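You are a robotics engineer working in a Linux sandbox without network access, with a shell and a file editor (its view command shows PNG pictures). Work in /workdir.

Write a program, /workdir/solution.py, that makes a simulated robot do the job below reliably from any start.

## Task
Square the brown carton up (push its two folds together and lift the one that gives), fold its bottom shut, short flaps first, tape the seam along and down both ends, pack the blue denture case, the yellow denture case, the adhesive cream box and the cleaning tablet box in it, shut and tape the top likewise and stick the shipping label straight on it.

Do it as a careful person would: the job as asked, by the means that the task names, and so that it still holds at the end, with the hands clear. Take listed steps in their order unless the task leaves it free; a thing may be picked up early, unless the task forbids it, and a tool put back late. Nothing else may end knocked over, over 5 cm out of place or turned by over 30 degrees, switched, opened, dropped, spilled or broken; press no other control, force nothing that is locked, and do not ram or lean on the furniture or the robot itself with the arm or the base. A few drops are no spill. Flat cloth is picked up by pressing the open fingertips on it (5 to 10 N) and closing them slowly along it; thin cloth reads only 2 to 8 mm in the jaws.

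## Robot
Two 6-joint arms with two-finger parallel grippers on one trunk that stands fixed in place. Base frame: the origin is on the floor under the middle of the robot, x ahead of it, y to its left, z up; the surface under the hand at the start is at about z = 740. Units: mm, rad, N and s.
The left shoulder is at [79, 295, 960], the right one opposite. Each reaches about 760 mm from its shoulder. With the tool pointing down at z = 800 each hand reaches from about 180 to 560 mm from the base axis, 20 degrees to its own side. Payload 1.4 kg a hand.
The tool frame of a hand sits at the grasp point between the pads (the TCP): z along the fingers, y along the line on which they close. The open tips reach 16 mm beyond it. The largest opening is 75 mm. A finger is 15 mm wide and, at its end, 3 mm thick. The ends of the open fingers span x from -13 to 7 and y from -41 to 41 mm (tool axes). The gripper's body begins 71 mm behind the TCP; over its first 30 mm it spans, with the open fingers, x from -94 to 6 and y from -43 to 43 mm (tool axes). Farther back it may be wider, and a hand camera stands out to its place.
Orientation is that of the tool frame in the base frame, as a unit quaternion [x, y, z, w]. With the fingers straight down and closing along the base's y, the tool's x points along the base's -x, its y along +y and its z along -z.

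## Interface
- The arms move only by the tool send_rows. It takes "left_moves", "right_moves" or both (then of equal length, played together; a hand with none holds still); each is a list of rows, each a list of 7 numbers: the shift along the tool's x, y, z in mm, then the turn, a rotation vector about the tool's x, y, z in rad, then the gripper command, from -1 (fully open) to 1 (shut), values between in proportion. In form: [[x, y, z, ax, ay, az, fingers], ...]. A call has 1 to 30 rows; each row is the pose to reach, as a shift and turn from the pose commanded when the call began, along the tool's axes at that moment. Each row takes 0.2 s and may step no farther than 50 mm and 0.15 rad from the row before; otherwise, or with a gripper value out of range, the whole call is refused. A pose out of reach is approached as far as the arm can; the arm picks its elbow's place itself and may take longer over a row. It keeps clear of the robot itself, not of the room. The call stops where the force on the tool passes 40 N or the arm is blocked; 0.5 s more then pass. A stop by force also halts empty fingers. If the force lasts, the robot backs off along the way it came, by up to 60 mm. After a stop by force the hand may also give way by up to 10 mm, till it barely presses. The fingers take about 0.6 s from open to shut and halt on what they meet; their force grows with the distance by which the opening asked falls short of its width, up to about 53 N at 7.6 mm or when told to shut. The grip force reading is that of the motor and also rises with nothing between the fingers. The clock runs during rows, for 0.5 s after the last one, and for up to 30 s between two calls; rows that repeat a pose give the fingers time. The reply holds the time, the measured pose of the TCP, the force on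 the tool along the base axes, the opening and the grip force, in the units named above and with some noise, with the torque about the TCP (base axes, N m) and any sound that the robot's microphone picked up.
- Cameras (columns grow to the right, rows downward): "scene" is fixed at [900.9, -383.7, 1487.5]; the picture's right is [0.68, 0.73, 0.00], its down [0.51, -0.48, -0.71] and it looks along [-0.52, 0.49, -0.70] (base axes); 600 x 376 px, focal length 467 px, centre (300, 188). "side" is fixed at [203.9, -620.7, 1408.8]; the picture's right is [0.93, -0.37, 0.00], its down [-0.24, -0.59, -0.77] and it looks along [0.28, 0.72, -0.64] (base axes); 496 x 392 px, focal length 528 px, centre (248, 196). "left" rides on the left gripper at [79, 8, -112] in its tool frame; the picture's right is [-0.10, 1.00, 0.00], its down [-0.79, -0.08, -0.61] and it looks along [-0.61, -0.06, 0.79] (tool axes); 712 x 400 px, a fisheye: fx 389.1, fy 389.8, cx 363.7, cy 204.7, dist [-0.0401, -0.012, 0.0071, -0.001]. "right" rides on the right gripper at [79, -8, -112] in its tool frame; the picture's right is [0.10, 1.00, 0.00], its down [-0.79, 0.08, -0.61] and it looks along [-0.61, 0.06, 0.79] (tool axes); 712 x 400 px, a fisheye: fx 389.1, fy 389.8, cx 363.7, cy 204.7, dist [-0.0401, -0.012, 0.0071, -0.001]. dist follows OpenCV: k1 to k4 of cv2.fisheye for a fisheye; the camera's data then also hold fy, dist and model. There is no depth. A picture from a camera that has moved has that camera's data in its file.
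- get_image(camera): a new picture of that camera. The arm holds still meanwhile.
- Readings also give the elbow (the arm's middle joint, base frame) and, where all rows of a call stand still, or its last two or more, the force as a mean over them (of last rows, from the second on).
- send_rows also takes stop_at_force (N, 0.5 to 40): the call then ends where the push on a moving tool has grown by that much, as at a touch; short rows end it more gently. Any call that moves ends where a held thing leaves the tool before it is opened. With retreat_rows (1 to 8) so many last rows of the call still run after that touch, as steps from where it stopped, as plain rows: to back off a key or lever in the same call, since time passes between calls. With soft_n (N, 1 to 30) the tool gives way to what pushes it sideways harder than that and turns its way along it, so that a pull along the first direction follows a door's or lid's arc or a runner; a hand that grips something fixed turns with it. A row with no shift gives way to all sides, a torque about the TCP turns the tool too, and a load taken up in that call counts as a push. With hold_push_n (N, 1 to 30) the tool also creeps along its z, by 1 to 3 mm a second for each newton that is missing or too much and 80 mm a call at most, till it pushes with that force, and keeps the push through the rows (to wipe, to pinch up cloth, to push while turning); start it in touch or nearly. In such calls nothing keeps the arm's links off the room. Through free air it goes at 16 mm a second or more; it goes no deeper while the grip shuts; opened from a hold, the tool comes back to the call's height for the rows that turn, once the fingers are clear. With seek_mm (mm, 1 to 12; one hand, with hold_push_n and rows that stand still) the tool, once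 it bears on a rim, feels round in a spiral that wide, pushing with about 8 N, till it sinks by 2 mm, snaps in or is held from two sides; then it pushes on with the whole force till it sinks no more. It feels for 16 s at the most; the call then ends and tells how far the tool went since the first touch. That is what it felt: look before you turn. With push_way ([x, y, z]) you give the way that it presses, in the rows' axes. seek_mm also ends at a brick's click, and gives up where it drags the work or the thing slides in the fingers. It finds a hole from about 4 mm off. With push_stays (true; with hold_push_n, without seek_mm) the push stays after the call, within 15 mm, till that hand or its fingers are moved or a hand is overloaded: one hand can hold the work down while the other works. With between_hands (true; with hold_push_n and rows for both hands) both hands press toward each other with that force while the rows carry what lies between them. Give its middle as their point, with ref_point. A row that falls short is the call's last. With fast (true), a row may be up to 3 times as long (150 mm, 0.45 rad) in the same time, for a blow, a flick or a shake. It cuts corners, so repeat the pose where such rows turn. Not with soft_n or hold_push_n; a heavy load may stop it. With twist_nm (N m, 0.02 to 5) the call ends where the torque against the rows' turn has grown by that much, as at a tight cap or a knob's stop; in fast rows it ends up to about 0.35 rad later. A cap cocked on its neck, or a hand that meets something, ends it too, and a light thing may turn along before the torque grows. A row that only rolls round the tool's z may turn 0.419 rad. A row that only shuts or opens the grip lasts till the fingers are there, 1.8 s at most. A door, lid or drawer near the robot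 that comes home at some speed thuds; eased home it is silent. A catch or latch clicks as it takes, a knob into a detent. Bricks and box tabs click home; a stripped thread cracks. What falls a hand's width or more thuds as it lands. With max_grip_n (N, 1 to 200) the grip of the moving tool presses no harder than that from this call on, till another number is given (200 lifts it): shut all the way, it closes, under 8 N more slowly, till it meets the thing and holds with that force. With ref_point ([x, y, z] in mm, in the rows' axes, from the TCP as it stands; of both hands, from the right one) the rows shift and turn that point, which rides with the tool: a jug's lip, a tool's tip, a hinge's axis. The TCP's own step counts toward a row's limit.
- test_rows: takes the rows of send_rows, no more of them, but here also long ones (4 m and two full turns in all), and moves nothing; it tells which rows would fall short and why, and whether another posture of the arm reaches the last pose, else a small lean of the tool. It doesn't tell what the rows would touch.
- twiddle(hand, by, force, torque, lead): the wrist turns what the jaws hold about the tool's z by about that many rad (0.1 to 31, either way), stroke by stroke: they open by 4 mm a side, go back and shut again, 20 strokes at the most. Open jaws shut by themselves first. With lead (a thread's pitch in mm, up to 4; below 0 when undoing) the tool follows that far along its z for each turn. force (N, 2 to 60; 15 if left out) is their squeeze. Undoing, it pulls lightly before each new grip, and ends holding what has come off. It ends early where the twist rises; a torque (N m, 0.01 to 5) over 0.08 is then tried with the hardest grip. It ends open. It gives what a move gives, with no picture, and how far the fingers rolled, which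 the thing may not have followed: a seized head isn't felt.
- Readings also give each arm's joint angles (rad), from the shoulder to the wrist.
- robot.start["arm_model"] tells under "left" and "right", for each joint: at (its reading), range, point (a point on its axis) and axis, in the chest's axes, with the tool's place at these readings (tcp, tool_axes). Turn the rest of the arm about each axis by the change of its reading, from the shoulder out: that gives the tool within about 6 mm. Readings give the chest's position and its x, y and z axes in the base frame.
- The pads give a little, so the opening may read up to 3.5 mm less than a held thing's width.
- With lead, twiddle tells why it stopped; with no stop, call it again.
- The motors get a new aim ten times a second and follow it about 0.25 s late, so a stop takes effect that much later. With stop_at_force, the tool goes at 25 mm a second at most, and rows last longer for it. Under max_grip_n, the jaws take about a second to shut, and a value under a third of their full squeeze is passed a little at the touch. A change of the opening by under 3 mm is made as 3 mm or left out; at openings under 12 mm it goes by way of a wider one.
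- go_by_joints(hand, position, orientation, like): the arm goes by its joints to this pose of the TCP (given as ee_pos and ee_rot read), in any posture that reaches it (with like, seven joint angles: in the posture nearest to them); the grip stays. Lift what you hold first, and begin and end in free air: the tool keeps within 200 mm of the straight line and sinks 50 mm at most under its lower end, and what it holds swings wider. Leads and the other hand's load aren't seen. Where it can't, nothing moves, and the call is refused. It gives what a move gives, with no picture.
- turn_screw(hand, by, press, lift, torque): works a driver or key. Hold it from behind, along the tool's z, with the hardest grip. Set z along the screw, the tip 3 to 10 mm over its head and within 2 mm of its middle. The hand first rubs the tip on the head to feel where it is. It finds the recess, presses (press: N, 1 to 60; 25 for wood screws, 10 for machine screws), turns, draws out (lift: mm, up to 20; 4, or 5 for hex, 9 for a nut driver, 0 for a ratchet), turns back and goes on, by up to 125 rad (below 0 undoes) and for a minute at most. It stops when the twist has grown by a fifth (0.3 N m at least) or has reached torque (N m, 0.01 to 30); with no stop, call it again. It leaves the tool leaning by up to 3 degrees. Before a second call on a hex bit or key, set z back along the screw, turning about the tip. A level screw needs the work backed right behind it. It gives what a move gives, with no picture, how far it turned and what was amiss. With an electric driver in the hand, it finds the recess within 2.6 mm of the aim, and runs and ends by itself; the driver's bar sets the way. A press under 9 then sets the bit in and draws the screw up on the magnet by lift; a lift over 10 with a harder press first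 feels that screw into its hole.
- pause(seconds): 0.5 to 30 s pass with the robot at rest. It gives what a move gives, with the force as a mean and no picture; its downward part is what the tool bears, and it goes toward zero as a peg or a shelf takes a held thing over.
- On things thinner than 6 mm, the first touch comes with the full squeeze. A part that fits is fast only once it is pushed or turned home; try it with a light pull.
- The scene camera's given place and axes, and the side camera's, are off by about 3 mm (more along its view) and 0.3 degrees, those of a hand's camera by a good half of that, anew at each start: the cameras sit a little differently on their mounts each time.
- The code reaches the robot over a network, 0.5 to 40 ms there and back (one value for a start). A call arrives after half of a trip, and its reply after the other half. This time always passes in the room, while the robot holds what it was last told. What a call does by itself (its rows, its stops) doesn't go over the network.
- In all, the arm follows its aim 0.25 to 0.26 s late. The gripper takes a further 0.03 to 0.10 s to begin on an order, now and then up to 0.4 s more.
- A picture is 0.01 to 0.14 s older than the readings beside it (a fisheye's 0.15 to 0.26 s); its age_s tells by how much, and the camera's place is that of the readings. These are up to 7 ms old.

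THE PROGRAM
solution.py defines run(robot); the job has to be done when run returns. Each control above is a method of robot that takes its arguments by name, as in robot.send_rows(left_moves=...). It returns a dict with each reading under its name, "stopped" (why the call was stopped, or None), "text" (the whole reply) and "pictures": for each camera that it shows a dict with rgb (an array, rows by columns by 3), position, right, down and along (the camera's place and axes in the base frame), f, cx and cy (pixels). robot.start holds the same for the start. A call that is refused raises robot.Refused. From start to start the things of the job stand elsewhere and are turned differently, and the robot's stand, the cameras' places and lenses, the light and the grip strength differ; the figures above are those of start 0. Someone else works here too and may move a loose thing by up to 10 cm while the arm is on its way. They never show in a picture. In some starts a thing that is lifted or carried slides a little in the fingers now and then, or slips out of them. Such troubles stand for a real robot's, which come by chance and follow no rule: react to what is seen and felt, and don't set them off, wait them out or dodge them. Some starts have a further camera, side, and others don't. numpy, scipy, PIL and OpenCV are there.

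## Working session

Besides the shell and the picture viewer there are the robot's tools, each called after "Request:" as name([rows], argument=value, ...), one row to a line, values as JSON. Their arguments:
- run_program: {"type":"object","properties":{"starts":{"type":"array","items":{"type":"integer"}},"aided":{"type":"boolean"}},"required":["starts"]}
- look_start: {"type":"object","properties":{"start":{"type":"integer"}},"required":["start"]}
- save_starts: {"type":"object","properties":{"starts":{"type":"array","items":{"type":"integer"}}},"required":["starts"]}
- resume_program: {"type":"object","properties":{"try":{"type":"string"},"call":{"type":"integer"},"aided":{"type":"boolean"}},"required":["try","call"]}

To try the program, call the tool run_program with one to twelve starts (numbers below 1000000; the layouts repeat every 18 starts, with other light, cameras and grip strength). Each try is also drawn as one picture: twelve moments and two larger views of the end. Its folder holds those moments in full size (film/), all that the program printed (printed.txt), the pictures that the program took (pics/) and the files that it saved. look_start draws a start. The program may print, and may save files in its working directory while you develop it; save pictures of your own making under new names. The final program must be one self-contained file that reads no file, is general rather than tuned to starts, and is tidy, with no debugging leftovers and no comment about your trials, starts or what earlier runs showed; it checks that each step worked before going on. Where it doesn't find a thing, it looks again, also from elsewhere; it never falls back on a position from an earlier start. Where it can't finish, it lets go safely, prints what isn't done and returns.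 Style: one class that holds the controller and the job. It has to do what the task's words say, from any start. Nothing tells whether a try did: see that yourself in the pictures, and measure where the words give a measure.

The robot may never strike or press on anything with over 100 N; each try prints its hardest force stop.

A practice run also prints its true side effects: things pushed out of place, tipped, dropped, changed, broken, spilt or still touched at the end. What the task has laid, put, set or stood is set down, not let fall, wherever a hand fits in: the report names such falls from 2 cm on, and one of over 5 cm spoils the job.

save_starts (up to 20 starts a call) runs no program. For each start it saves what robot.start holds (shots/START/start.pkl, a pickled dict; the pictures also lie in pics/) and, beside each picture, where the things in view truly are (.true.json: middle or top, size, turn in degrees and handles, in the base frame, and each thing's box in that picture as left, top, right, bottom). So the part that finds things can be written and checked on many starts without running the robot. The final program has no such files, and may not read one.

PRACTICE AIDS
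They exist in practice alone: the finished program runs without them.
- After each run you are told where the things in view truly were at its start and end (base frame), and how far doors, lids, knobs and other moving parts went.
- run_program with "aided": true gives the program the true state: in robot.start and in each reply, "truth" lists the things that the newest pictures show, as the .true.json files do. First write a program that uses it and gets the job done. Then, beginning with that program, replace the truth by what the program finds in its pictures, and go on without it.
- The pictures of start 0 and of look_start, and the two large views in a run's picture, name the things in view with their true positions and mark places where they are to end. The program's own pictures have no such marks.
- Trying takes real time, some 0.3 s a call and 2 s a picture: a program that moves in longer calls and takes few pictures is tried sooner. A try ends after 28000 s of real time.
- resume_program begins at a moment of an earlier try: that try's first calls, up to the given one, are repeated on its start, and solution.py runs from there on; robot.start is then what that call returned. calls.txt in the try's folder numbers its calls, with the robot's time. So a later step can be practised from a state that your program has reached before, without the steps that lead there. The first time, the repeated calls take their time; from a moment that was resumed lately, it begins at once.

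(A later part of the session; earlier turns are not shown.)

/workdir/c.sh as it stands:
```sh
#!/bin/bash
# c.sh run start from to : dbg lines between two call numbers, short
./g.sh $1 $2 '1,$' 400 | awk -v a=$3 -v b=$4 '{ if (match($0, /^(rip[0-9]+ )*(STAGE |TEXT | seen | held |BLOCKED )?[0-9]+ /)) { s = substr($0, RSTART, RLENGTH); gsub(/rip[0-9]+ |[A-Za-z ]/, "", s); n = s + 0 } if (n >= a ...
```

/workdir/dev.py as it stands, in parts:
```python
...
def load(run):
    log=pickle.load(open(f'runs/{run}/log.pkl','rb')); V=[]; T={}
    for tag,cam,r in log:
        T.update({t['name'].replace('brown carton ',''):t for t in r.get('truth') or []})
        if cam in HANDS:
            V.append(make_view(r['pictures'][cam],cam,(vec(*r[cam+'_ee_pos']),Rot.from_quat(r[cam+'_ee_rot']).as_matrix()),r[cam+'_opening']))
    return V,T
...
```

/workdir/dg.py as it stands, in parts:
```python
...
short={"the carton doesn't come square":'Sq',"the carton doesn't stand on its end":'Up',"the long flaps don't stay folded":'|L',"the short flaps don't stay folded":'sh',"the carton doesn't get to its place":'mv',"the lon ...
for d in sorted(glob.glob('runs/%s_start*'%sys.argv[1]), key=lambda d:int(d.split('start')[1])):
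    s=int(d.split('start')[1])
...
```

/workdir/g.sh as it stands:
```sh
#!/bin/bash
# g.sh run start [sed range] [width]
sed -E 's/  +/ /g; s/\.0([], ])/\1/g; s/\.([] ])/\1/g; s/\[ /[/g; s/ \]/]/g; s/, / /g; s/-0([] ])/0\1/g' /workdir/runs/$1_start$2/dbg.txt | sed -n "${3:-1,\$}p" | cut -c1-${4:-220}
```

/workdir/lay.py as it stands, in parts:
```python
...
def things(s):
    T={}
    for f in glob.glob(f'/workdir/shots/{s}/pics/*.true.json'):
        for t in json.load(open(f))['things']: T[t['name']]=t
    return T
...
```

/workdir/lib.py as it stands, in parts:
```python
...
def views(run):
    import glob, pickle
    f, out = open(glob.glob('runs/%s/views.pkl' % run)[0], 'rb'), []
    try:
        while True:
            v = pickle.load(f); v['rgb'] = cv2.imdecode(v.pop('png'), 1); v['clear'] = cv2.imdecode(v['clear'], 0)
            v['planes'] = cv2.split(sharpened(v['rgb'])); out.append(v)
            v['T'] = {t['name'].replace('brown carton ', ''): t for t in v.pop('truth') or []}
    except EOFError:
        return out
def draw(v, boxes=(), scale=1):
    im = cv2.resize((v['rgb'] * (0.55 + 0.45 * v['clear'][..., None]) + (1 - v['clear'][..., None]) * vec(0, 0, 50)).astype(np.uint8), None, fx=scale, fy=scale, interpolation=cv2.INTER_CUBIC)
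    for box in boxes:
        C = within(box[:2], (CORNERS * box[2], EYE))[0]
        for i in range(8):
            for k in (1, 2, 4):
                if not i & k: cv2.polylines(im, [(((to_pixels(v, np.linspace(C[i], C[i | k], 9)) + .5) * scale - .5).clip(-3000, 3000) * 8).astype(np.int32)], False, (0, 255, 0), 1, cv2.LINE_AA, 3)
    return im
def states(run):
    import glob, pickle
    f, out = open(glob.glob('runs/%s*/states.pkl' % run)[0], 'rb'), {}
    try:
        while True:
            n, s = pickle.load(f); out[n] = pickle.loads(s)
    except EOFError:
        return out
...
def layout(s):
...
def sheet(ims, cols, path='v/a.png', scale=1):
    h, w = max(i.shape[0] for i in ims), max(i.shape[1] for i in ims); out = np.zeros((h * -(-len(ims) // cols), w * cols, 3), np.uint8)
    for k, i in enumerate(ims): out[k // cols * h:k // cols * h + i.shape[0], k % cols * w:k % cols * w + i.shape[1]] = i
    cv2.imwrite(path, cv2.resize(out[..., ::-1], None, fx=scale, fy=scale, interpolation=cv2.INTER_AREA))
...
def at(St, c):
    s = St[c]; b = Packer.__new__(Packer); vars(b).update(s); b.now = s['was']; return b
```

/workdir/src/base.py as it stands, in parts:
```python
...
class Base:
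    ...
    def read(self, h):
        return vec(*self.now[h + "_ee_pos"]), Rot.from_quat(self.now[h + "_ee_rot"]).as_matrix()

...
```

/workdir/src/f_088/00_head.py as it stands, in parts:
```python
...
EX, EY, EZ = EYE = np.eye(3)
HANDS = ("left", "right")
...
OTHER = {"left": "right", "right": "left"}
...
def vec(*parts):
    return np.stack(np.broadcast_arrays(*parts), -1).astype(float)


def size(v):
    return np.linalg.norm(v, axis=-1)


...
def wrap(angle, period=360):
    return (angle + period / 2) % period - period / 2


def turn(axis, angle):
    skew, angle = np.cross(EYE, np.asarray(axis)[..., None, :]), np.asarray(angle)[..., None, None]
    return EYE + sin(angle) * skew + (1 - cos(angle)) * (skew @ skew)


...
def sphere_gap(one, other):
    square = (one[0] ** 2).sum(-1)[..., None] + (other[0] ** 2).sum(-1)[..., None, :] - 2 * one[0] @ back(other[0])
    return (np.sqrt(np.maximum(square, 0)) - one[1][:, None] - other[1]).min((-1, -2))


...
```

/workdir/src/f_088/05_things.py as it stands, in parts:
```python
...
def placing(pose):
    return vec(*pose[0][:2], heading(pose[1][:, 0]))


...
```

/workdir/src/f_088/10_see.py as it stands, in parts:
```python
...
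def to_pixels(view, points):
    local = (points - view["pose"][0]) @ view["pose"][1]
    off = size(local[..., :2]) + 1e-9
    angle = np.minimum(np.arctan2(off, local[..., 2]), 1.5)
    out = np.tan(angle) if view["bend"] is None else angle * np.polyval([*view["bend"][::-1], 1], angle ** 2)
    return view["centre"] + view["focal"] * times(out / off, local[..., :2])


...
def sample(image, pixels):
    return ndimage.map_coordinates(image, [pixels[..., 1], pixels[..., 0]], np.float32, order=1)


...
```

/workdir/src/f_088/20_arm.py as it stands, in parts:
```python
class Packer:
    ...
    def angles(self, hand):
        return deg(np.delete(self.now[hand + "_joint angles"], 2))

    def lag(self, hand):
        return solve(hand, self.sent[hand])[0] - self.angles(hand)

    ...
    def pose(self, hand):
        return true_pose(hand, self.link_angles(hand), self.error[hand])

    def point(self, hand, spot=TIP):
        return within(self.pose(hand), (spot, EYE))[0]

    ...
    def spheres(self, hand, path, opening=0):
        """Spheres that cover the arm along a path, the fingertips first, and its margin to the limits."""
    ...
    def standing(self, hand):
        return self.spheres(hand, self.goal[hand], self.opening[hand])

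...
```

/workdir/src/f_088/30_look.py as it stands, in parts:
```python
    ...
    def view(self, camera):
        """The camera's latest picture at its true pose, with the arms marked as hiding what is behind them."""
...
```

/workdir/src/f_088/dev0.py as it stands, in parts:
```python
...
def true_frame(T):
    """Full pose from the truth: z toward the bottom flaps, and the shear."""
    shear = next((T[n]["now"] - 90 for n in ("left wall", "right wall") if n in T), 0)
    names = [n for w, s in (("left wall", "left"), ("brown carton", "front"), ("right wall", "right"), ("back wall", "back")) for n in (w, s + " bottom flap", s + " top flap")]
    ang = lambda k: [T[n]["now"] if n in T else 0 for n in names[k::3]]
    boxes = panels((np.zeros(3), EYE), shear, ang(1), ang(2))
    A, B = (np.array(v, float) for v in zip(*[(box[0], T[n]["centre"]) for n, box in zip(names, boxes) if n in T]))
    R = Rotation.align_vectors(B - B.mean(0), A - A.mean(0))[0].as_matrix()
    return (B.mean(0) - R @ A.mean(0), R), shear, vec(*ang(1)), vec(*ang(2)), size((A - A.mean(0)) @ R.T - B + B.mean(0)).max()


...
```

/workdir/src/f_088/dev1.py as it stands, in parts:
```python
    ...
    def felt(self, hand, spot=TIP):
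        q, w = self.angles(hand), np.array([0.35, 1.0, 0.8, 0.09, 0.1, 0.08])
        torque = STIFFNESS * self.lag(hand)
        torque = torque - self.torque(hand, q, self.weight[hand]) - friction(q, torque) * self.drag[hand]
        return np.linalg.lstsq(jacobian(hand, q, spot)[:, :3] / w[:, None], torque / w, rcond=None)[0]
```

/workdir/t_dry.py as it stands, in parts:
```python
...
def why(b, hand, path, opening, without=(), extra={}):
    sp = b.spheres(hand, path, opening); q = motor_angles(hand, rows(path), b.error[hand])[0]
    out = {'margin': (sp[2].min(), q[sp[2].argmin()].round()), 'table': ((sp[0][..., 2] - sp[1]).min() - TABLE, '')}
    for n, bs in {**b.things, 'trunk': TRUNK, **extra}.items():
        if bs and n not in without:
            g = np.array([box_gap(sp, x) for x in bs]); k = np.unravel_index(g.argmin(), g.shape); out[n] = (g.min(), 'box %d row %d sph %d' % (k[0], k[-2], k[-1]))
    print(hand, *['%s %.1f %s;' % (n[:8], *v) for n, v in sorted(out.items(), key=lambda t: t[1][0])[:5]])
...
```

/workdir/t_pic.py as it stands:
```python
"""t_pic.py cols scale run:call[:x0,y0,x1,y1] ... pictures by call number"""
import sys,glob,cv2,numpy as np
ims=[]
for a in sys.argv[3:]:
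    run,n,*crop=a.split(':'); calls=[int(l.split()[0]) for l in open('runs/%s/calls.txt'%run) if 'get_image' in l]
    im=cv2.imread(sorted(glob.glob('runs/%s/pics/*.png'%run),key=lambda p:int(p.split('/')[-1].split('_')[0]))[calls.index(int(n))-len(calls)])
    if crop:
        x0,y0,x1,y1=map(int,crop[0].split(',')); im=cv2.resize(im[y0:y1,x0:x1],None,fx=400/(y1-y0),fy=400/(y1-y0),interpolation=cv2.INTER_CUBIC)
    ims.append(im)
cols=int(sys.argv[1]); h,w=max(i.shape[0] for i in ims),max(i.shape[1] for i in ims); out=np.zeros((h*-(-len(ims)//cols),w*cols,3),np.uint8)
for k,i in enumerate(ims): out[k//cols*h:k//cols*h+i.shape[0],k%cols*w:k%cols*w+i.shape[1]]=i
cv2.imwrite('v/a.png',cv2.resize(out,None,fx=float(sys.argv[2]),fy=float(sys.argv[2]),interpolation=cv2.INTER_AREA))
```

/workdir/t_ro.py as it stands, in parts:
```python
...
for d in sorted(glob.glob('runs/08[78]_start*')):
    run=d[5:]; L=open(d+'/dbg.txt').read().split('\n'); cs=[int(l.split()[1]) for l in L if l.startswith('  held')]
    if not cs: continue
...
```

View /workdir/v/a.png

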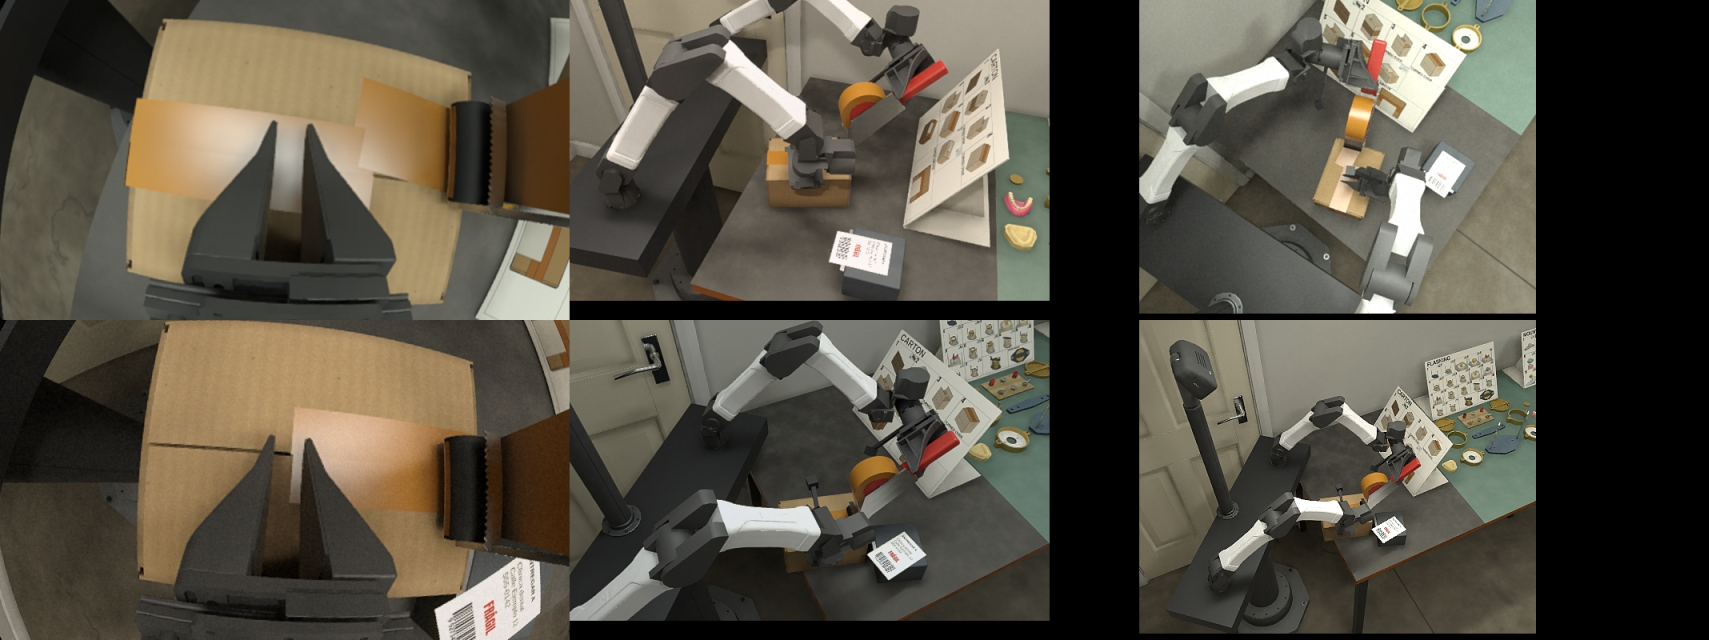

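```bash
cd /workdir; cat > t_st.py <<'E'
from lib import *
import glob,re
num=lambda s: np.array(re.findall(r'-?\d+\.?\d*',s),float)
for d in sorted(glob.glob('runs/%s_start*'%sys.argv[1])):
    L=open(d+'/dbg.txt').read().split('\n'); out=None
    for l in L:
        l=re.sub(r'rip\d+ ','',l)
        if l.startswith('station'): st=num(l)
        if l.startswith('long ['):
            if out: print(*out)
            out=[d[5:8]+d[-2:],st[:3].round(),int(st[3])]; n=0
        if out and 'seen' in l and 'carton' in l and 'err' in l:
            v=num(l.split('err')[0]); e=(vec(v[2],v[3],0)-vec(*st[:2],0))@turn(EZ,st[2]); n+=1
            if n!=3: out.append('(%d %d %d)'%(e[0],e[1],wrap(v[5]-st[2],180)))
            if n==5: print(*out); out=None
E
python3 t_st.py '08[78]'; cat > t.py <<'E'
from t_dry import *
for run,cs in (('088_start48',(373,375,381,391,393,394,395)),):
    St=states(run)
    for c in cs:
        b=at(St,c); print(c,b.angles('left').round(),b.angles('right').round(),end=' '); why(b,'left',b.pose('left'),20); print('      other',sphere_gap(b.spheres('left',b.pose('left'),20),b.spheres('right',b.pose('right'),14)), placing(b.bench), b.now['left_elbow'])
print(placing(layout(12).bench))
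E
python3 t.py
```

```text
08736 [423.  44.  20.] 19 (-7 15 0) (-8 11 0) (-12 5 0) (-12 5 0)
08736 [436.  26.  22.] 31 (0 7 0) (0 -5 1) (0 -5 1) (0 -5 1)
08737 [419.  -3.  19.] 22 (-3 13 0) (-3 2 0) (-6 7 -1) (-10 16 -1)
08737 [435.   4.  22.] 35 (0 11 0) (0 2 -1) (0 3 -1) (-1 4 -1)
08738 [362.  37.  26.] 24 (-2 8 0) (-3 4 0) (-3 20 1) (-6 37 1)
08738 [411.  11.  23.] 38 (1 -3 -1) (2 -9 -2) (1 -11 -3) (0 -11 -3)
08739 [383.  70.  26.] 24 (-22 -8 -20) (-21 -10 -24)
08739 [383.  70.  26.] 24 (-3 16 1) (-5 4 2) (-8 2 -1) (-11 0 -1)
08740 [431.  31.  19.] 0 (-5 10 1) (-4 2 1) (-4 18 1) (-35 35 12)
08740 [445.  36.  22.] 10 (0 6 0) (0 0 0) (0 0 0) (0 0 0)
08743 [432.  26.  21.] 4 (-8 13 0) (-9 6 -3) (-15 -14 -4) (-15 -14 -4)
08745 [427.  52.  17.] 4 (-5 6 0) (-7 -3 0) (-6 12 -1) (-20 22 0)
08746 [407.  11.  17.] 21 (-10 18 -1) (-10 11 0) (-12 10 -2) (-15 6 -2)
08746 [422.  18.  20.] 34 (0 13 1) (-1 6 0) (-2 3 -1) (-2 3 -1)
08749 [421.  60.  20.] 17 (-4 10 1) (-6 3 0) (-7 11 0) (-8 19 0)
08753 [403.   0.  17.] 24 (1 -98 -6) (1 -96 -6)
08753 [403.   0.  17.] 24 (0 -50 -7)
08753 [403.   0.  17.] 24 (-30 -126 -7) (-30 -126 -7) (-30 -126 -7) (-30 -126 -7)
08848 [368. 167.  29.] -15 (-1 0 0) (-1 -8 0) (-2 5 0) (-4 17 0)
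08848 [406. 144.  27.] -2 (10 35 4)
08848 [399. 144.  26.] -7 (0 -3 -2) (0 -8 -2) (0 -8 -2) (0 -8 -2)
08851 [341. -14.  20.] 19 (-6 16 0) (-6 12 0) (-6 27 0) (-6 27 0)
08851 [395.  34.  23.] 27 (0 -11 -4) (-1 -18 -4) (-1 -21 -6) (-1 -22 -6)
08856 [349.  39.  27.] 24 (0 11 0) (-1 5 0) (-2 20 0) (-3 34 0)
08856 [411.  13.  23.] 37 (2 4 0) (2 -4 0) (2 -3 0) (2 -3 0)
08857 [371.  68.  28.] 22 (1 12 0) (0 0 0) (0 13 0) (-1 21 1)
08857 [401.  45.  27.] 33 (0 8 0) (0 1 0) (0 1 -1) (0 1 -1)
08861 [423.  46.  21.] 15 (-1 4 0) (-3 -6 1) (4 14 -18) (9 46 -19)
08863 [418.  32.  17.] 10 (-3 10 1) (-4 0 1) (-5 9 0) (-4 18 0)
08863 [432.  34.  20.] 22 (-1 1 0) (-1 -8 -2) (-1 -8 -2) (-1 -6 -3)
08867 [413.  55.  20.] 23 (-5 14 2) (-5 4 2) (-4 18 2) (-5 27 2)
08867 [427.  48.  22.] 35 (0 8 0) (0 -3 -1) (0 -3 -1) (0 -4 -1)
08871 [389. -23.  16.] 25 (-7 17 0) (-10 5 0) (-11 15 0) (-11 26 0)
08871 [409. -56.  19.] 28 (0 -4 -3) (-1 -14 -3) (-4 -25 -7) (-4 -25 -7)
373 [ 26. -54. 148.  -6.  54.  14.] [ 45.  60.  43.  62.  55. 113.] left wall 5.5 box 0 row 0 sph 61; trunk 15.9 box 2 row 0 sph 62; carton 26.0 box 0 row 0 sph 56; margin 27.1 [ 26. -54. 148.  -6.  54.  13.]; lever 36.8 box 0 row 0 sph 61;
      other [85.7] [361.3 321.9  40.1] [-113.1, 385.0, 1116.0]
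375 [ 26. -54. 148.  -6.  54.  13.] [ 45.  60.  43.  62.  55. 113.] left wall 5.4 box 0 row 0 sph 61; trunk 15.8 box 2 row 0 sph 62; carton 26.0 box 0 row 0 sph 56; margin 27.1 [ 26. -54. 148.  -6.  54.  13.]; lever 36.8 box 0 row 0 sph 61;
      other [85.7] [361.3 321.9  40.1] [-113.1, 385.0, 1116.0]
381 [ 26. -54. 148.  -6.  52.  13.] [ 45.  60.  43.  62.  55. 113.] left wall 5.4 box 0 row 0 sph 61; trunk 15.8 box 2 row 0 sph 62; margin 27.1 [ 26. -54. 148.  -6.  52.  13.]; carton 28.5 box 0 row 0 sph 56; lever 36.7 box 0 row 0 sph 61;
      other [87.] [361.3 321.9  40.1] [-113.1, 385.0, 1116.0]
391 [ 27. -54. 154.  -9.  54.   8.] [ 45.  60.  43.  62.  55. 113.] left carton -0.3 box 0 row 0 sph 56; wall 3.8 box 0 row 0 sph 61; trunk 15.5 box 2 row 0 sph 62; margin 21.1 [ 26. -54. 154.  -9.  54.   8.]; lever 34.7 box 0 row 0 sph 61;
      other [85.1] [361.3 321.9  40.1] [-114.1, 386.9, 1114.0]
393 [ 27. -54. 147.  -5.  54.   7.] [ 45.  60.  43.  62.  55. 113.] left wall 4.7 box 0 row 0 sph 61; carton 13.5 box 2 row 0 sph 58; trunk 15.6 box 2 row 0 sph 62; margin 27.8 [ 26. -54. 147.  -5.  54.   7.]; lever 36.1 box 0 row 0 sph 61;
      other [74.9] [361.3 321.9  40.1] [-112.9, 387.1, 1115.1]
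394 [ 26. -52. 147.  -7.  49.   7.] [ 45.  60.  43.  62.  55. 113.] left wall 9.8 box 0 row 0 sph 61; trunk 16.3 box 2 row 0 sph 62; carton 17.3 box 2 row 0 sph 58; margin 28.0 [ 26. -52. 147.  -7.  49.   7.]; lever 43.6 box 0 row 0 sph 61;
      other [81.3] [361.3 321.9  40.1] [-108.9, 382.0, 1121.8]
395 [ 19. -48. 146.  -9.  45.   6.] [ 45.  60.  43.  62.  55. 113.] left carton 10.6 box 2 row 0 sph 58; trunk 21.1 box 2 row 0 sph 62; margin 29.3 [ 20. -48. 146.  -9.  45.   6.]; wall 29.8 box 0 row 0 sph 61; lever 62.2 box 0 row 0 sph 61;
      other [58.7] [361.3 321.9  40.1] [-107.1, 359.0, 1136.0]
[353.3 320.   40.3]
```

```bash
cd /workdir; cat > t_bw.py <<'E'
"""t_bw.py run a b: true carton walls relative to the believed pose, with hand forces"""
from lib import *
St=states(sys.argv[1]); ref=at(St,int(sys.argv[2])).at['carton']; last=None
for c in range(int(sys.argv[2]),int(sys.argv[3])):
    b=at(St,c); T={t['name'].replace('brown carton ',''):t for t in b.now['truth']}
    w=[((vec(*T[n]['centre'])-ref[0])@ref[1]).round()[:2] for n in ('left wall','right wall','back wall') if n in T][:2]
    if last is None or len(w)!=len(last) or abs(np.array(w)-last).max()>0.5 or len(sys.argv)>4:
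        print(c,*w,*[x for h in HANDS for x in ('|',((b.point(h,b.push[h][1])-ref[0])@ref[1]).round(),(b.felt(h,b.push[h][1])@ref[1]).round(),(b.rub[h]@ref[1]).round())])
    last=np.array(w)
E
python3 t_bw.py 088_start71 846 873 | sed -E 's/\.([] ])/\1/g; s/  +/ /g; s/\[ /[/g'; python3 t_bw.py 088_start71 782 800 | sed -E 's/\.([] ])/\1/g; s/  +/ /g; s/\[ /[/g';  python3 t_bw.py 088_start56 374 432 | sed -E 's/\.([] ])/\1/g; s/  +/ /g; s/\[ /[/g'
```

```text
846 [-98 3] [96 3] | [-60 2 61] [0 -0 -5] [1 -0 0] | [16 30 52] [-0 -1 -12] [-0 -1 0]
849 [-98 -2] [95 -14] | [-41 3 61] [0 -1 -5] [1 -1 0] | [16 -79 104] [0 -0 1] [0 0 0]
782 [-97 1] [96 -9] | [-27 145 203] [-0 0 0] [0 0 0] | [-115 -97 186] [0 0 -1] [0 0 0]
789 [-98 3] [96 -7] | [-27 145 203] [-0 0 0] [0 0 0] | [19 42 111] [1 2 -1] [0 0 0]
790 [-97 2] [97 -7] | [-27 145 203] [-0 0 0] [0 0 0] | [19 43 106] [1 1 -2] [0 0 0]
791 [-97 2] [96 -8] | [-27 145 203] [-0 0 0] [0 0 0] | [19 41 102] [1 0 -4] [0 0 0]
794 [-97 1] [96 -9] | [-27 145 203] [-0 0 0] [0 0 0] | [18 28 69] [-0 -3 -7] [0 0 0]
795 [-100 -9] [94 -20] | [-27 145 203] [-0 0 0] [0 0 0] | [16 16 58] [-0 -2 -8] [0 0 0]
374 [97 -3] [-97 -1] | [-41 0 64] [1 0 -7] [1 0 0] | [19 24 51] [-1 -1 -11] [-1 -1 0]
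375 [97 -3] [-97 -0] | [-41 -0 64] [1 0 -6] [1 0 0] | [14 -82 101] [0 1 1] [0 0 0]
376 [97 0] [-97 3] | [-33 -1 65] [1 -1 -8] [1 0 0] | [14 -82 101] [0 1 1] [0 0 0]
377 [96 1] [-97 3] | [-28 -2 64] [0 -0 -8] [1 0 0] | [14 -82 101] [0 1 1] [0 0 0]
378 [97 1] [-97 4] | [-23 -3 65] [0 -0 -9] [1 1 0] | [14 -82 101] [0 1 1] [0 0 0]
381 [97 2] [-97 5] | [-9 -3 65] [1 -0 -11] [1 3 0] | [14 -82 101] [0 1 1] [0 0 0]
387 [96 3] [-97 5] | [20 1 65] [1 0 -12] [2 4 0] | [14 -82 101] [0 1 1] [0 0 0]
396 [97 4] [-96 6] | [79 2 66] [0 -0 -8] [2 1 0] | [14 -82 101] [0 1 1] [0 0 0]
398 [97 9] [-97 12] | [76 4 67] [0 -0 -1] [0 0 0] | [14 -82 101] [0 1 1] [0 0 0]
401 [97 10] [-96 13] | [77 4 67] [-0 -1 -1] [0 0 0] | [-14 7 57] [0 1 -1] [0 0 0]
402 [97 10] [-97 14] | [77 4 67] [-0 -1 -1] [0 0 0] | [-14 2 53] [0 1 -13] [-0 -0 0]
407 [97 11] [-97 14] | [97 15 69] [-0 -1 0] [0 0 0] | [-14 3 53] [0 1 -13] [-0 -0 0]
420 [96 12] [-97 14] | [110 13 7] [-4 -1 -0] [-0 -0 0] | [-15 4 52] [0 1 -13] [-0 -0 0]
424 [96 26] [-98 28] | [219 -11 263] [0 -1 -1] [0 0 0] | [-17 -70 103] [1 2 -0] [0 0 0]
```

```bash
cd /workdir; ./c.sh 088 48 678 731 | cut -c1-170; ./c.sh 088 48 1250 1282 | cut -c1-170; ./c.sh 088 48 88 130 | cut -c1-190
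```

```text
 seen 680 carton q88 [367 231 792] 23 err [-1 -1 -1] [1 0 0] shear 0.6 +0 flaps [0 -14 1 -16] [-1 -1 1 1]
 in [-6.4 -1.7 94.3] q95
 inside [-30 34 -26] [-29 -29 -24] [58 27 -25] [-6 -2 3] [3 7 1 7]
STAGE 680 1122s the long flaps don't stay folded
STAGE 680 1122s the short flaps don't stay folded
station [405.5 143.8 26.9] -2.1
 4.1 3.3 -3.4 3.4 289.3
STAGE 680 1122s the carton doesn't get to its place
set [405.5 143.8 26.9] left 25.0
685 gripped btf=-15 Ftf=-14 t89 |l [333 303 873] e [-1 0 -1] 0 F [0 0 2]
688 set btf=-15 Ftf=-8 [394 167 749] 28 t89 |l [355 233 873] e [-14 18 -1] 6 F [5 -14 -5]
 seen 697 carton q80 [392 162 792] 34 err [-1 -1 -1] [1 0 0] shear 0.5 +0 flaps [0 -10 1 -16] [0 0 0 1]
STAGE 697 1147s the carton doesn't get to its place
set [405.5 143.8 26.9] left 25.0
702 gripped btf=-15 Ftf=-10 |l [349 225 874] e [0 0 -1] 0 F [0 1 3]
705 set btf=-15 Ftf=-5 |l [357 228 875] e [-14 16 1] 5 F [4 -9 -7]
 seen 714 carton q79 [392 165 791] 33 err [-1 -2 0] [0 0 1] shear 0.5 -1 flaps [0 -7 1 -16] [0 -2 0 1]
STAGE 714 1169s the carton doesn't get to its place
set [405.5 143.8 26.9] left 25.0
719 gripped btf=-15 Ftf=-8 t89 |l [347 226 871] e [-2 0 -3] 1 F [0 1 4]
722 set btf=-15 Ftf=-4 |l [356 226 874] e [-15 15 -1] 5 F [4 -8 -5]
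 seen 731 carton q78 [391 165 791] 35 err [-2 -2 0] [0 0 0] shear 0.5 -1 flaps [0 2 1 -16] [0 -2 0 1]
STAGE 731 1191s TROUBLE the carton doesn't get to its place
 seen 1250 carton q87 [397 131 789] 24 err [-2 -1 2] [0 0 1] shear 0.6 -1 flaps [90 90 90 90] [0 1 0 3]
STAGE 1250 1869s label
label [14.8 34.9 3.6 0.7] -14.7
 seen 1253 label q90 [-2 0.7 -2.4]
label [0.6 35 23.4 0.7] 16.0
 seen 1256 label q91 [1.1 -0.9 0.4]
 label [3.3 -1 0] 1.6 {'size': [76 114 0] 'tilt': 0 'foot_top_z': [815 816]}
1267 gripped [-140 97 -25] |r [-47 10 -1] e [-8 10 -1] 3 F [9 -2 0]
MOVED 1268 label feeder [18 6 19] 5 [370 105]
 label [33.7 -14.1 21] 4.6 {'size': [76 114 0] 'tilt': 18 'foot_top_z': [815 856]}
1270 peeled [-140 97 -25] |r [-15 -8 35] e [-4 -8 -75] 12 F [-1 -1 6]
MOVED 1272 brown carton [-21 4 0] -5 [249 229]
MOVED 1272 label feeder [-55 15 -19] -34 [407 243]
TEXT 1272 stopped in row 7 (right hand): the held thing left the tool; the commanded pose is now the measured one
 label at [-12.5 52.5 -23.2] q91
STAGE 1280 1902s TROUBLE the label stays on its feeder
 seen 92 label q92 [0.5 -0.2 0.7]
 seen 92 gun q90 [-2.1 12.4 4.5]
 seen 92 blue d q98 [-0.7 2.8 -2.4]
 seen 92 yellow q96 [-1.2 1.5 1]
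 seen 92 cleani q99 [-1.2 0.2 -0.9]
 seen 92 adhesi q99 [-0.3 -0.5 -0.7]
 seen 92 carton q100 [324 321 746] -59 err [-1 1 0] [0 0 0] shear -88 +0 flaps [0 0 0 0] [0 0 0 0]
STAGE 92 146s the carton doesn't come square
squaring [11.5 5.2 -13.5 109.7 4.7 -29.7 39.9 22.2] -12.3
 seen 99 carton q91 [324 321 746] -59 err [0 1 0] [0 0 0] shear -88 +0 flaps [0 0 0 0] [0 0 0 0]
own [5.7 -2.6] [2.6 5.1]
raised 2.4 0.9 [0.8 0.6 2.4] [0.5 -0.5 0.9]
113 2 8 N gap 324.4 lw=2 [251 353 815] -55 t1 |l [-36 155 8] e [-8 -2 2] 2 F [2 -10 -3] |r [61 -154 17] e [11 0 7] 2 F [-1 9 -1]
114 2 10 N gap 324.2 lw=2 [261 373 814] -71 t0 |l [6 160 7] e [-6 -5 2] 2 F [1 -10 -1] |r [19 -164 13] e [7 1 3] 2 F [-1 10 0]
115 14 10 N gap 324.7 lw=2 [256 377 818] -73 t3 |l [6 160 7] e [-6 -5 2] 2 F [1 -10 -1] |r [6 -164 30] e [-5 -3 -9] 2 F [0 11 -1]
116 18 15 N gap 320.5 lw=15 [259 373 813] -72 t0 |l [6 159 7] e [-6 -6 1] 2 F [2 -14 0] |r [11 -159 46] e [-1 -1 -3] 0 F [0 16 -2]
117 21 17 N gap 308.1 lw=35 [263 368 814] -67 t0 |l [5 158 5] e [-7 -7 -1] 3 F [2 -16 1] |r [28 -137 89] e [16 18 33] 6 F [2 19 -6]
118 32 11 N gap 224.6 lw=96 [268 324 820] -67 t4 |l [-3 122 17] e [-15 -43 12] 10 F [1 -2 4] |r [8 -61 147] e [-4 83 67] 18 F [0 2 -4]
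 seen 126 carton q92 [322 297 789] -68 err [1 -2 -1] [0 0 1] shear -49.6 -1 flaps [0 0 0 0] [0 0 0 0]
STAGE 126 195s the carton doesn't come square
squaring [0.1 0 -19.9 97.7 5 -30 36.6 20.4] 1.4
```

```bash
cd /workdir; ./c.sh 088 61 90 126 | tail -n +8 | cut -c1-260; cat t_f.py; python3 t_f.py 088_start61 left 100 113; python3 - <<'E'
from lib import *
for run in ('088_start48','088_start56','088_start57','088_start63','088_start67','088_start71','088_start51'):
    St=states(run); L=open('runs/%s/dbg.txt'%run).read().split('\n'); i=[i for i,l in enumerate(L) if 'peeled' in l][0]
    l=[l for l in L[:i] if 'gripped' in l][-1]; c=int(l.split()[0]); print([l for l in L[:i] if l.startswith('label')][-1], l.split('|')[1], St[c]['was']['right_opening'])
E
python3 t_pic.py 2 1 088_start48:1267 088_start48:1256
```

```text
STAGE 90 144s the carton doesn't come square
squaring [0.2 0 0 99.4 10.4 -29.5 20.2 20.1] 19.4
 seen 97 carton q96 [454 29 746] -77 err [2 3 0] [0 0 0] shear -88 +0 flaps [0 0 0 0] [0 0 0 0]
own [2.2 0.5] [2.3 3]
raised -0.4 -0.2 [-0.7 0 -0.4] [-0.5 -2.1 -0.2]
TEXT 110 stopped in row 1 (left hand): the force on the tool passed its limit at 40 N (the readings are from after the stop); the commanded pose is now the measured one
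BLOCKED 112 1.7 0.0
113 2 8 N gap 320.9 lw=2 [398 87 813] -77 t0 |l [5 159 10] e [4 -6 7] 2 F [0 -8 -2] |r [5 -162 9] e [1 0 0] 1 F [-1 7 2]
114 2 10 N gap 244.9 lw=2 [386 134 814] -79 t0 |l [-3 128 22] e [-3 -37 19] 9 F [0 0 4] |r [-8 -117 15] e [-9 48 6] 9 F [-1 1 2]
115 14 10 N gap 238.2 lw=2 [386 137 813] -80 t0 |l [-3 128 22] e [-3 -37 20] 9 F [0 0 3] |r [-15 -109 42] e [-15 52 4] 11 F [0 0 -1]
116 25 15 N gap 194.5 lw=2 [386 137 813] -80 t0 |l [-1 108 35] e [-1 -57 32] 14 F [0 0 2] |r [-23 -82 69] e [-24 70 5] 14 F [0 1 0]
 seen 124 carton q95 [440 75 746] -80 err [-1 5 0] [0 0 0] shear -88 +0 flaps [0 0 0 0] [0 0 0 0]
STAGE 124 188s the carton doesn't come square
squaring [-16.4 0 -0.1 99.6 9.9 -22.7 20.3 20] -1.6
from lib import *
st = states(sys.argv[1]); hand=sys.argv[2]; b = packer()
for n in range(int(sys.argv[3]), int(sys.argv[4]) + 1):
    vars(b).update(st[n]); b.now = w = st[n]['was']
    if n>int(sys.argv[3]) and st[n-1]['was']['time']==b.now['time']: continue
    q=b.angles(hand); pts=chain(hand,q)[2]
    print(n, round(w['time'],1), 'F',w[hand+'_contact_force'], 'M',w[hand+'_torque'],'pos',vec(*w[hand+'_ee_pos']).round(), 'sent-',(b.sent[hand][0]-w[hand+'_ee_pos']).round(), 'wrist', pts[3].round(), 'cam', b.point(hand, vec(86,0,-126)).round())
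print('bench', placing(b.bench))
100 166.2 F [0.8, 0.5, 1.8] M [-0.02, 0.06, -0.04] pos [418. 208. 772.] sent- [-3.  1. -7.] wrist [411. 292. 921.] cam [301. 240. 869.]
101 167.7 F [-0.5, 0.9, 2.2] M [0.01, 0.05, -0.04] pos [417. 209. 753.] sent- [-3.  1. -7.] wrist [411. 293. 903.] cam [301. 241. 851.]
102 168.5 F [-1.1, 0.9, 6.4] M [-0.08, 0.1, -0.06] pos [416. 210. 752.] sent- [-12.   6. -16.] wrist [410. 293. 902.] cam [301. 240. 851.]
103 169.6 F [-0.2, 0.9, 7.0] M [0.0, -0.03, -0.04] pos [416. 210. 752.] sent- [-12.   6. -16.] wrist [410. 293. 902.] cam [301. 240. 851.]
104 170.9 F [-1.7, 0.3, 3.6] M [-0.01, -0.03, 0.01] pos [417. 210. 753.] sent- [-5.  3. -9.] wrist [411. 294. 903.] cam [301. 241. 851.]
105 171.6 F [1.9, -1.6, 1.9] M [0.04, 0.12, 0.07] pos [417. 210. 753.] sent- [-6.  4. -9.] wrist [411. 294. 903.] cam [301. 241. 851.]
106 172.3 F [1.4, -2.3, 2.6] M [-0.01, 0.08, 0.06] pos [417. 211. 753.] sent- [-6.  6. -9.] wrist [410. 294. 903.] cam [300. 241. 851.]
107 173.1 F [-1.3, 1.2, 3.6] M [-0.04, -0.06, -0.01] pos [417. 209. 753.] sent- [-3.  3. -9.] wrist [411. 293. 903.] cam [301. 241. 851.]
108 173.8 F [-3.6, 3.2, 5.7] M [-0.09, -0.04, -0.05] pos [417. 208. 753.] sent- [ 1. -1. -8.] wrist [411. 292. 903.] cam [301. 239. 852.]
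109 174.5 F [-4.6, 6.4, 8.8] M [-0.04, 0.01, -0.05] pos [417. 207. 753.] sent- [ 4. -7. -6.] wrist [411. 292. 902.] cam [301. 237. 852.]
110 175.5 F [-1.1, -0.9, 0.8] M [-0.02, -0.04, -0.02] pos [421. 200. 757.] sent- [ 3. -8. -7.] wrist [413. 287. 905.] cam [304. 233. 853.]
111 176.2 F [-0.3, 0.0, 0.8] M [0.01, -0.02, 0.0] pos [421. 200. 757.] sent- [-0.  0. -0.] wrist [413. 287. 906.] cam [304. 232. 854.]
112 176.9 F [-0.2, 0.5, -0.1] M [-0.01, 0.01, 0.03] pos [421. 200. 757.] sent- [-0.  0. -0.] wrist [413. 286. 906.] cam [304. 231. 854.]
113 177.9 F [-5.3, 6.6, 5.0] M [0.15, 0.04, 0.02] pos [425. 194. 760.] sent- [  6. -26.   7.] wrist [416. 283. 907.] cam [307. 230. 854.]
bench [481.   26.7  -3. ]
label [ 0.6 35.  23.4  0.7] 16.0 r [-47.  10.  -1.] e [-8. 10. -1.] 3 F [ 9. -2.  0.] 3.4
label [45.  35.  27.9 -1. ] 6.3 r [-34.   0.  20.] e [5. 0. 5.] 1 F [-2. -1.  3.] 0.2
label [28.6 34.9  0.9  0.8] 14.1 r [-37.   0.  13.] e [2. 0. 3.] 0 F [-2.  0.  2.] 0.2
label [14.4 34.8 -0.1 -0.5] 17.1 r [-38.  -2.   6.] e [ 1. -2.  1.] 1 F [1. 0. 1.] 0.3
label [25.5 35.2 15.5  0. ] 12.3 r [-38.   0.  13.] e [1. 0. 4.] 0 F [0. 0. 0.] 0.2
label [22.  37.8 -0.5 -0.5] 14.9 r [-38.  -2.  11.] e [ 1. -2.  3.] 1 F [0. 0. 0.] 0.3
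label [28.2 35.  34.5 -0.7] 8.6 r [-39.   3.  15.] e [0. 3. 5.] 1 F [-1. -1.  1.] 0.3
```

View /workdir/v/a.png

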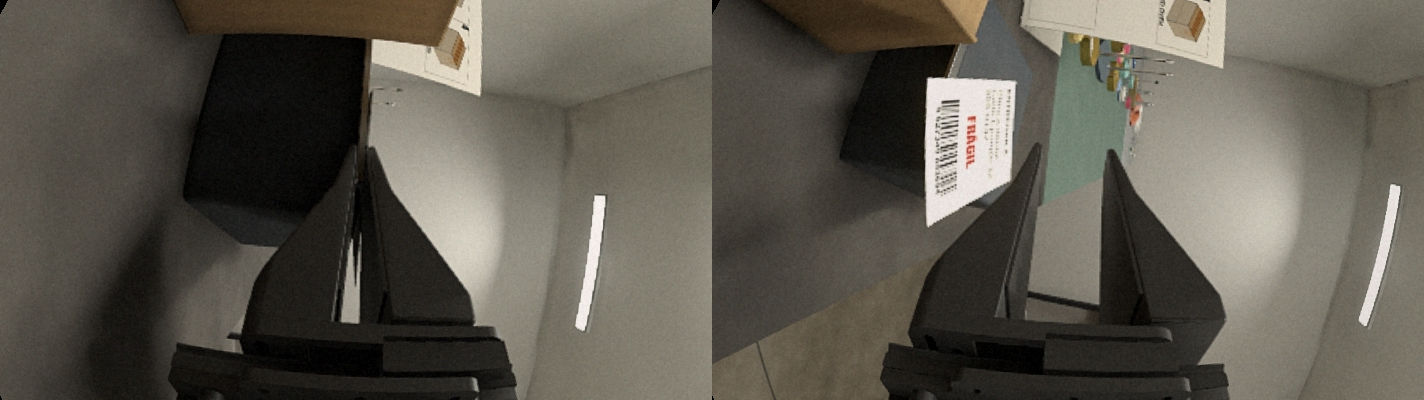

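```bash
cd /workdir; cat >> lib.py <<'E'
def peeked(run, c, St):
    import glob
    calls=[int(l.split()[0]) for l in open('runs/%s/calls.txt'%run) if 'get_image' in l]
    p=sorted(glob.glob('runs/%s/pics/*.png'%run),key=lambda p:int(p.split('/')[-1].split('_')[0]))[calls.index(c)-len(calls)]
    cam=p.split('_')[-1][:-4]; b=at(St,c); b.keep=lambda v:0; b.now['pictures']={cam:{**json.load(open(p[:-4]+'.json')),'rgb':cv2.imread(p)[...,::-1].copy()}}
    return b,b.view(cam)
E
cat > t.py <<'E'
from t_dry import *
run='088_start48'; St=states(run); ims=[]
for c in (1267,1266):
    b,v=peeked(run,c,St); v['clear'][:]=1; sc=1 if c==1267 else 4
    im=draw(v,b.things['label']+b.things['carton'][:1],sc)
    if sc>1:
        sp=b.spheres('right',b.pose('right'),0)
        for p in to_pixels(v,sp[0][0,:50]): cv2.circle(im,np.int32(p*sc).tolist(),2,(255,0,0),-1)
        x,y=np.int32(to_pixels(v,b.point('right'))*sc); im=im[y-150:y+250,x-356:x+356]
    ims.append(im)
why(b,'right',b.pose('right'),0); print(b.angles('right'),b.lag('right'))
V=[v for v in views(run) if v['call']<92 and v['camera'] in HANDS]; L=b.at['label']
V.sort(key=lambda v: size(v['pose'][0]-L[0]-vec(0,0,150))+1000*(sample(v['clear'],to_pixels(v,L[0][None]))[0]<1))
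for v in V[:2]:
    im=draw(v,b.things['label'],2); x,y=np.int32(to_pixels(v,L[0])*2).clip((356,200),(1068,600)); ims.append(im[y-200:y+200,x-356:x+356])
sheet(ims,2)
E
python3 t.py
```

```text
right label -1.6 box 1 row 0 sph 0; margin 22.2 [ 23.  80.  73. -66.  40.  91.]; table 30.1 ; carton 41.1 box 0 row 0 sph 3; trunk 83.3 box 3 row 0 sph 51;
[ 22.8  79.5  73.4 -65.8  40.1  91.2] [ 0.1 -0.5 -1.7  0.9  9.2 -0.9]
```

View /workdir/v/a.png

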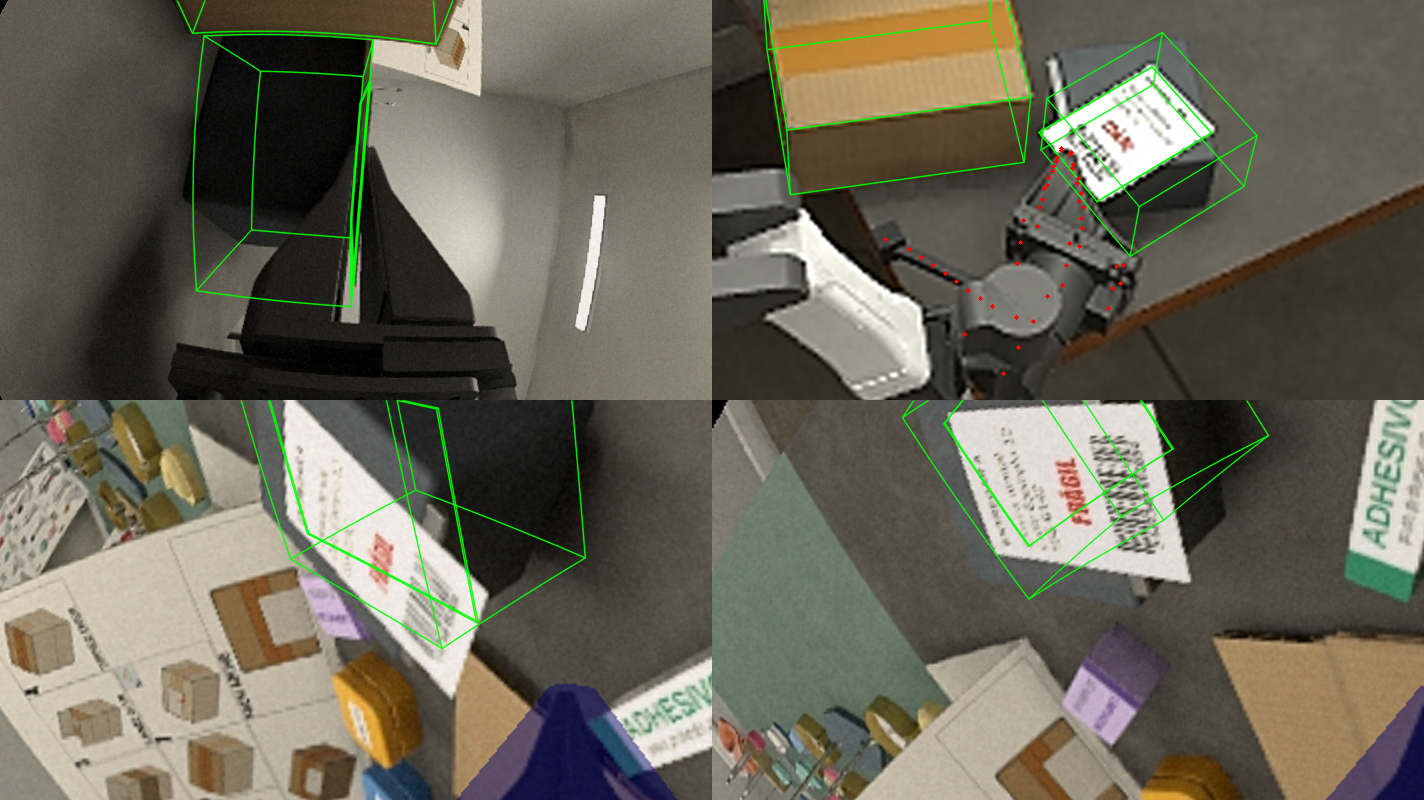

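```bash
cd /workdir; cat > t_w.py <<'E'
"""t_w.py run hand calls...: nearest things to the arm"""
from t_dry import *
St=states(sys.argv[1]); h=sys.argv[2]
for c in map(int,sys.argv[3:]):
    b=at(St,c); o=b.now[h+'_opening']; print(c,'other %d'%sphere_gap(b.spheres(h,b.pose(h),o),b.standing(OTHER[h]))[0],end=' '); why(b,h,b.pose(h),o)
E
python3 t_w.py 088_start57 left 594 595 596 597; ./c.sh 088 57 571 600 | cut -c1-200; ./c.sh 088 71 590 625 | cut -c1-330; ./c.sh 088 63 513 546 | cut -c1-150;  ./c.sh 088 63 656 715 | cut -c1-150
```

```text
594 other 176 left leaflet 0.9 box 0 row 0 sph 22; label 2.4 box 0 row 0 sph 15; margin 5.5 [ 22.  79.  37.   9.  51. -28.]; cleaning 8.4 box 0 row 0 sph 3; table 14.0 ;
595 other 175 left margin 0.0 [ 23.  90.  16.  21.  54. -27.]; cleaning 2.0 box 0 row 0 sph 3; label 3.1 box 0 row 0 sph 19; leaflet 4.9 box 0 row 0 sph 34; carton 5.7 box 2 row 0 sph 50;
596 other 176 left margin 0.0 [ 23.  90.  15.  21.  53. -27.]; cleaning 1.4 box 0 row 0 sph 3; label 3.5 box 0 row 0 sph 19; leaflet 5.8 box 0 row 0 sph 22; carton 5.9 box 2 row 0 sph 50;
597 other 176 left margin 0.0 [ 23.  90.  15.  21.  53. -27.]; cleaning 1.9 box 0 row 0 sph 3; label 3.3 box 0 row 0 sph 19; carton 4.4 box 2 row 0 sph 50; leaflet 4.8 box 0 row 0 sph 34;
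 seen 571 carton q90 [346 52 791] 14 err [2 -2 0] [0 0 0] shear 0.9 +0 flaps [0 -15 1 -15] [-1 0 1 -2]
 in [-29.5 -30.7 -0.5] q91
 inside [55 18 -25] [-30 -27 -26] [0 0]
STAGE 571 868s cleaning tablet box
plan cleaning tablet box right -109.7
STAGE 571 868s the carton doesn't get to its place
set [339.6 69.6 30.1] left 25.0
576 gripped btf=-14 Ftf=-14 [345 51 748] 14 |l [328 127 872] e [0 1 -2] 0 F [0 0 0]
579 set btf=-14 Ftf=-14 [334 72 748] 30 |l [296 140 871] e [-4 1 -2] 1 F [1 0 3]
 seen 588 carton q91 [335 73 791] 30 err [2 -2 0] [0 0 0] shear 0.9 +0 flaps [0 -14 1 -15] [-1 0 -1 -1]
plan cleaning tablet box right -98.8
fetch left -11.7
 seen 591 cleani q96 [2.3 -3.3 -0.7]
TEXT 595 the left upper arm leant on something up to 12 N
TEXT 596 the left upper arm leant on something up to 11 N stopped in row 1 (left hand): the arm was blocked (upper arm on something outside); the commanded pose is now the measured one
TEXT 597 the left upper arm leant on something up to 5 N
597 at cleaning tablet box btf=-14 Ftf=-14 [335 70 748] 30 |l [-10 13 18] e [0 0 0] 0 F [0 0 1]
width 54.1
 seen 592 blue d q93 [1.3 -12.4 0.9]
598 at blue denture case btf=-15 [384 15 748] 39 |l [-1 0 3] e [-1 0 1] 0 F [0 -1 0]
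width 61.4
604 down btf=-15 [384 15 748] 39 |l [-119 -192 -17] e [-3 -2 9] 1 F [0 0 1]
 item [-8.1 9.4 7.6] 6
TEXT 609 left hand out of reach approached as far as the arm can: row 1 (row 1: the arm would meet the other arm; short by 13 mm and 0.017 rad)
travel left -16 [23 9 45]
 seen 618 carton q85 [384 15 791] 39 err [1 -1 0] [0 0 0] shear 0.3 +1 flaps [0 -16 1 -15] [-1 0 -1 0]
 in [123.6 15 62.8] q-1
 seen 625 blue d q97 [2.2 -2.2 1.8]
 inside [-37 35 -27] [-37 -24 -25] [0 0]
STAGE 625 1012s blue denture case
plan blue denture case right 11.7
 seen 513 carton q91 [428 51 791] 11 err [1 1 0] [0 0 0] shear 0.2 +0 flaps [0 -15 1 -15] [-1 -1 0 2]
STAGE 513 758s cleaning tablet box
plan cleaning tablet box right -13.4
plan cleaning tablet box right -13.4
fetch right 7.6
 seen 516 cleani q95 [2.1 2.3 1.1]
521 at cleaning tablet box btf=-15 Ftf=-14 [-227 5 33] |r [-9 -2 3] e [1 1 -1] 0 F [0 0 0]
width 45.4
527 down btf=-15 Ftf=-14 [0 -73 -1] |r [-48 -191 -25] e [0 1 2] 0 F [0 0 0]
 item [0.1 0.2 4.9] 3
 seen 538 carton q94 [428 51 791] 11 err [1 2 0] [0 0 0] shear 0.2 +0 flaps [0 -15 1 -15] [1 0 0 0]
 in [-71.5 28.6 92.4] q5
 seen 545 cleani q94 [1.1 1.7 0.7]
 inside []
STAGE 545 827s cleaning tablet box
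plan cleaning tablet box left 12.0
 seen 656 carton q84 [433 45 791] 39 err [-1 2 0] [0 0 0] shear 0.2 +1 flaps [0 -15 1 -15] [-1 1 2 -1]
 in [61.6 21.3 86.2] q89
 inside [-32 33 -27] [59 19 -26] [0 0]
STAGE 656 1041s yellow denture case
plan yellow denture case left -26.7
plan yellow denture case left -26.7
fetch left 3.8
 seen 659 yellow q91 [0 1.5 -1.1]
664 at yellow denture case btf=-15 Ftf=-15 [-90 181 32] |l [4 -1 0] e [2 -1 1] 0 F [0 -1 -1]
width 65.0
TEXT 666 stopped in row 8 (left hand): the held thing left the tool; the commanded pose is now the measured one
 seen 676 carton q94 [433 45 791] 39 err [1 1 0] [0 0 0] shear 0.2 +1 flaps [0 -15 1 -15] [0 0 -1 -1]
 in [-54.7 9.8 -0.2] q18
 seen 683 yellow q95 [2.2 1.4 0.2]
 inside [-34 35 -27] [58 22 -26] [0 0]
STAGE 683 1100s yellow denture case
plan yellow denture case left -62.9
plan yellow denture case left -62.9
fetch left 2.9
 seen 687 yellow q92 [0.6 1.9 -1.8]
692 at yellow denture case btf=-15 [-114 165 32] |l [1 -4 1] e [1 -4 2] 1 F [0 0 -1]
width 66.8
TEXT 694 stopped in row 6 (left hand): the held thing left the tool; the commanded pose is now the measured one
 seen 704 carton q94 [433 45 791] 39 err [0 2 0] [0 0 0] shear 0.2 +1 flaps [0 -15 1 -15] [0 0 0 0]
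 in [-54.8 8.3 0.5] q13
 seen 711 yellow q97 [1.4 1.5 1.5]
 inside [-34 34 -27] [58 20 -26] [0 0]
STAGE 711 1155s yellow denture case
plan yellow denture case left -11.5
plan yellow denture case left -11.5
fetch left 5.6
 seen 715 yellow q88 [0.9 -7.1 1.5]
```

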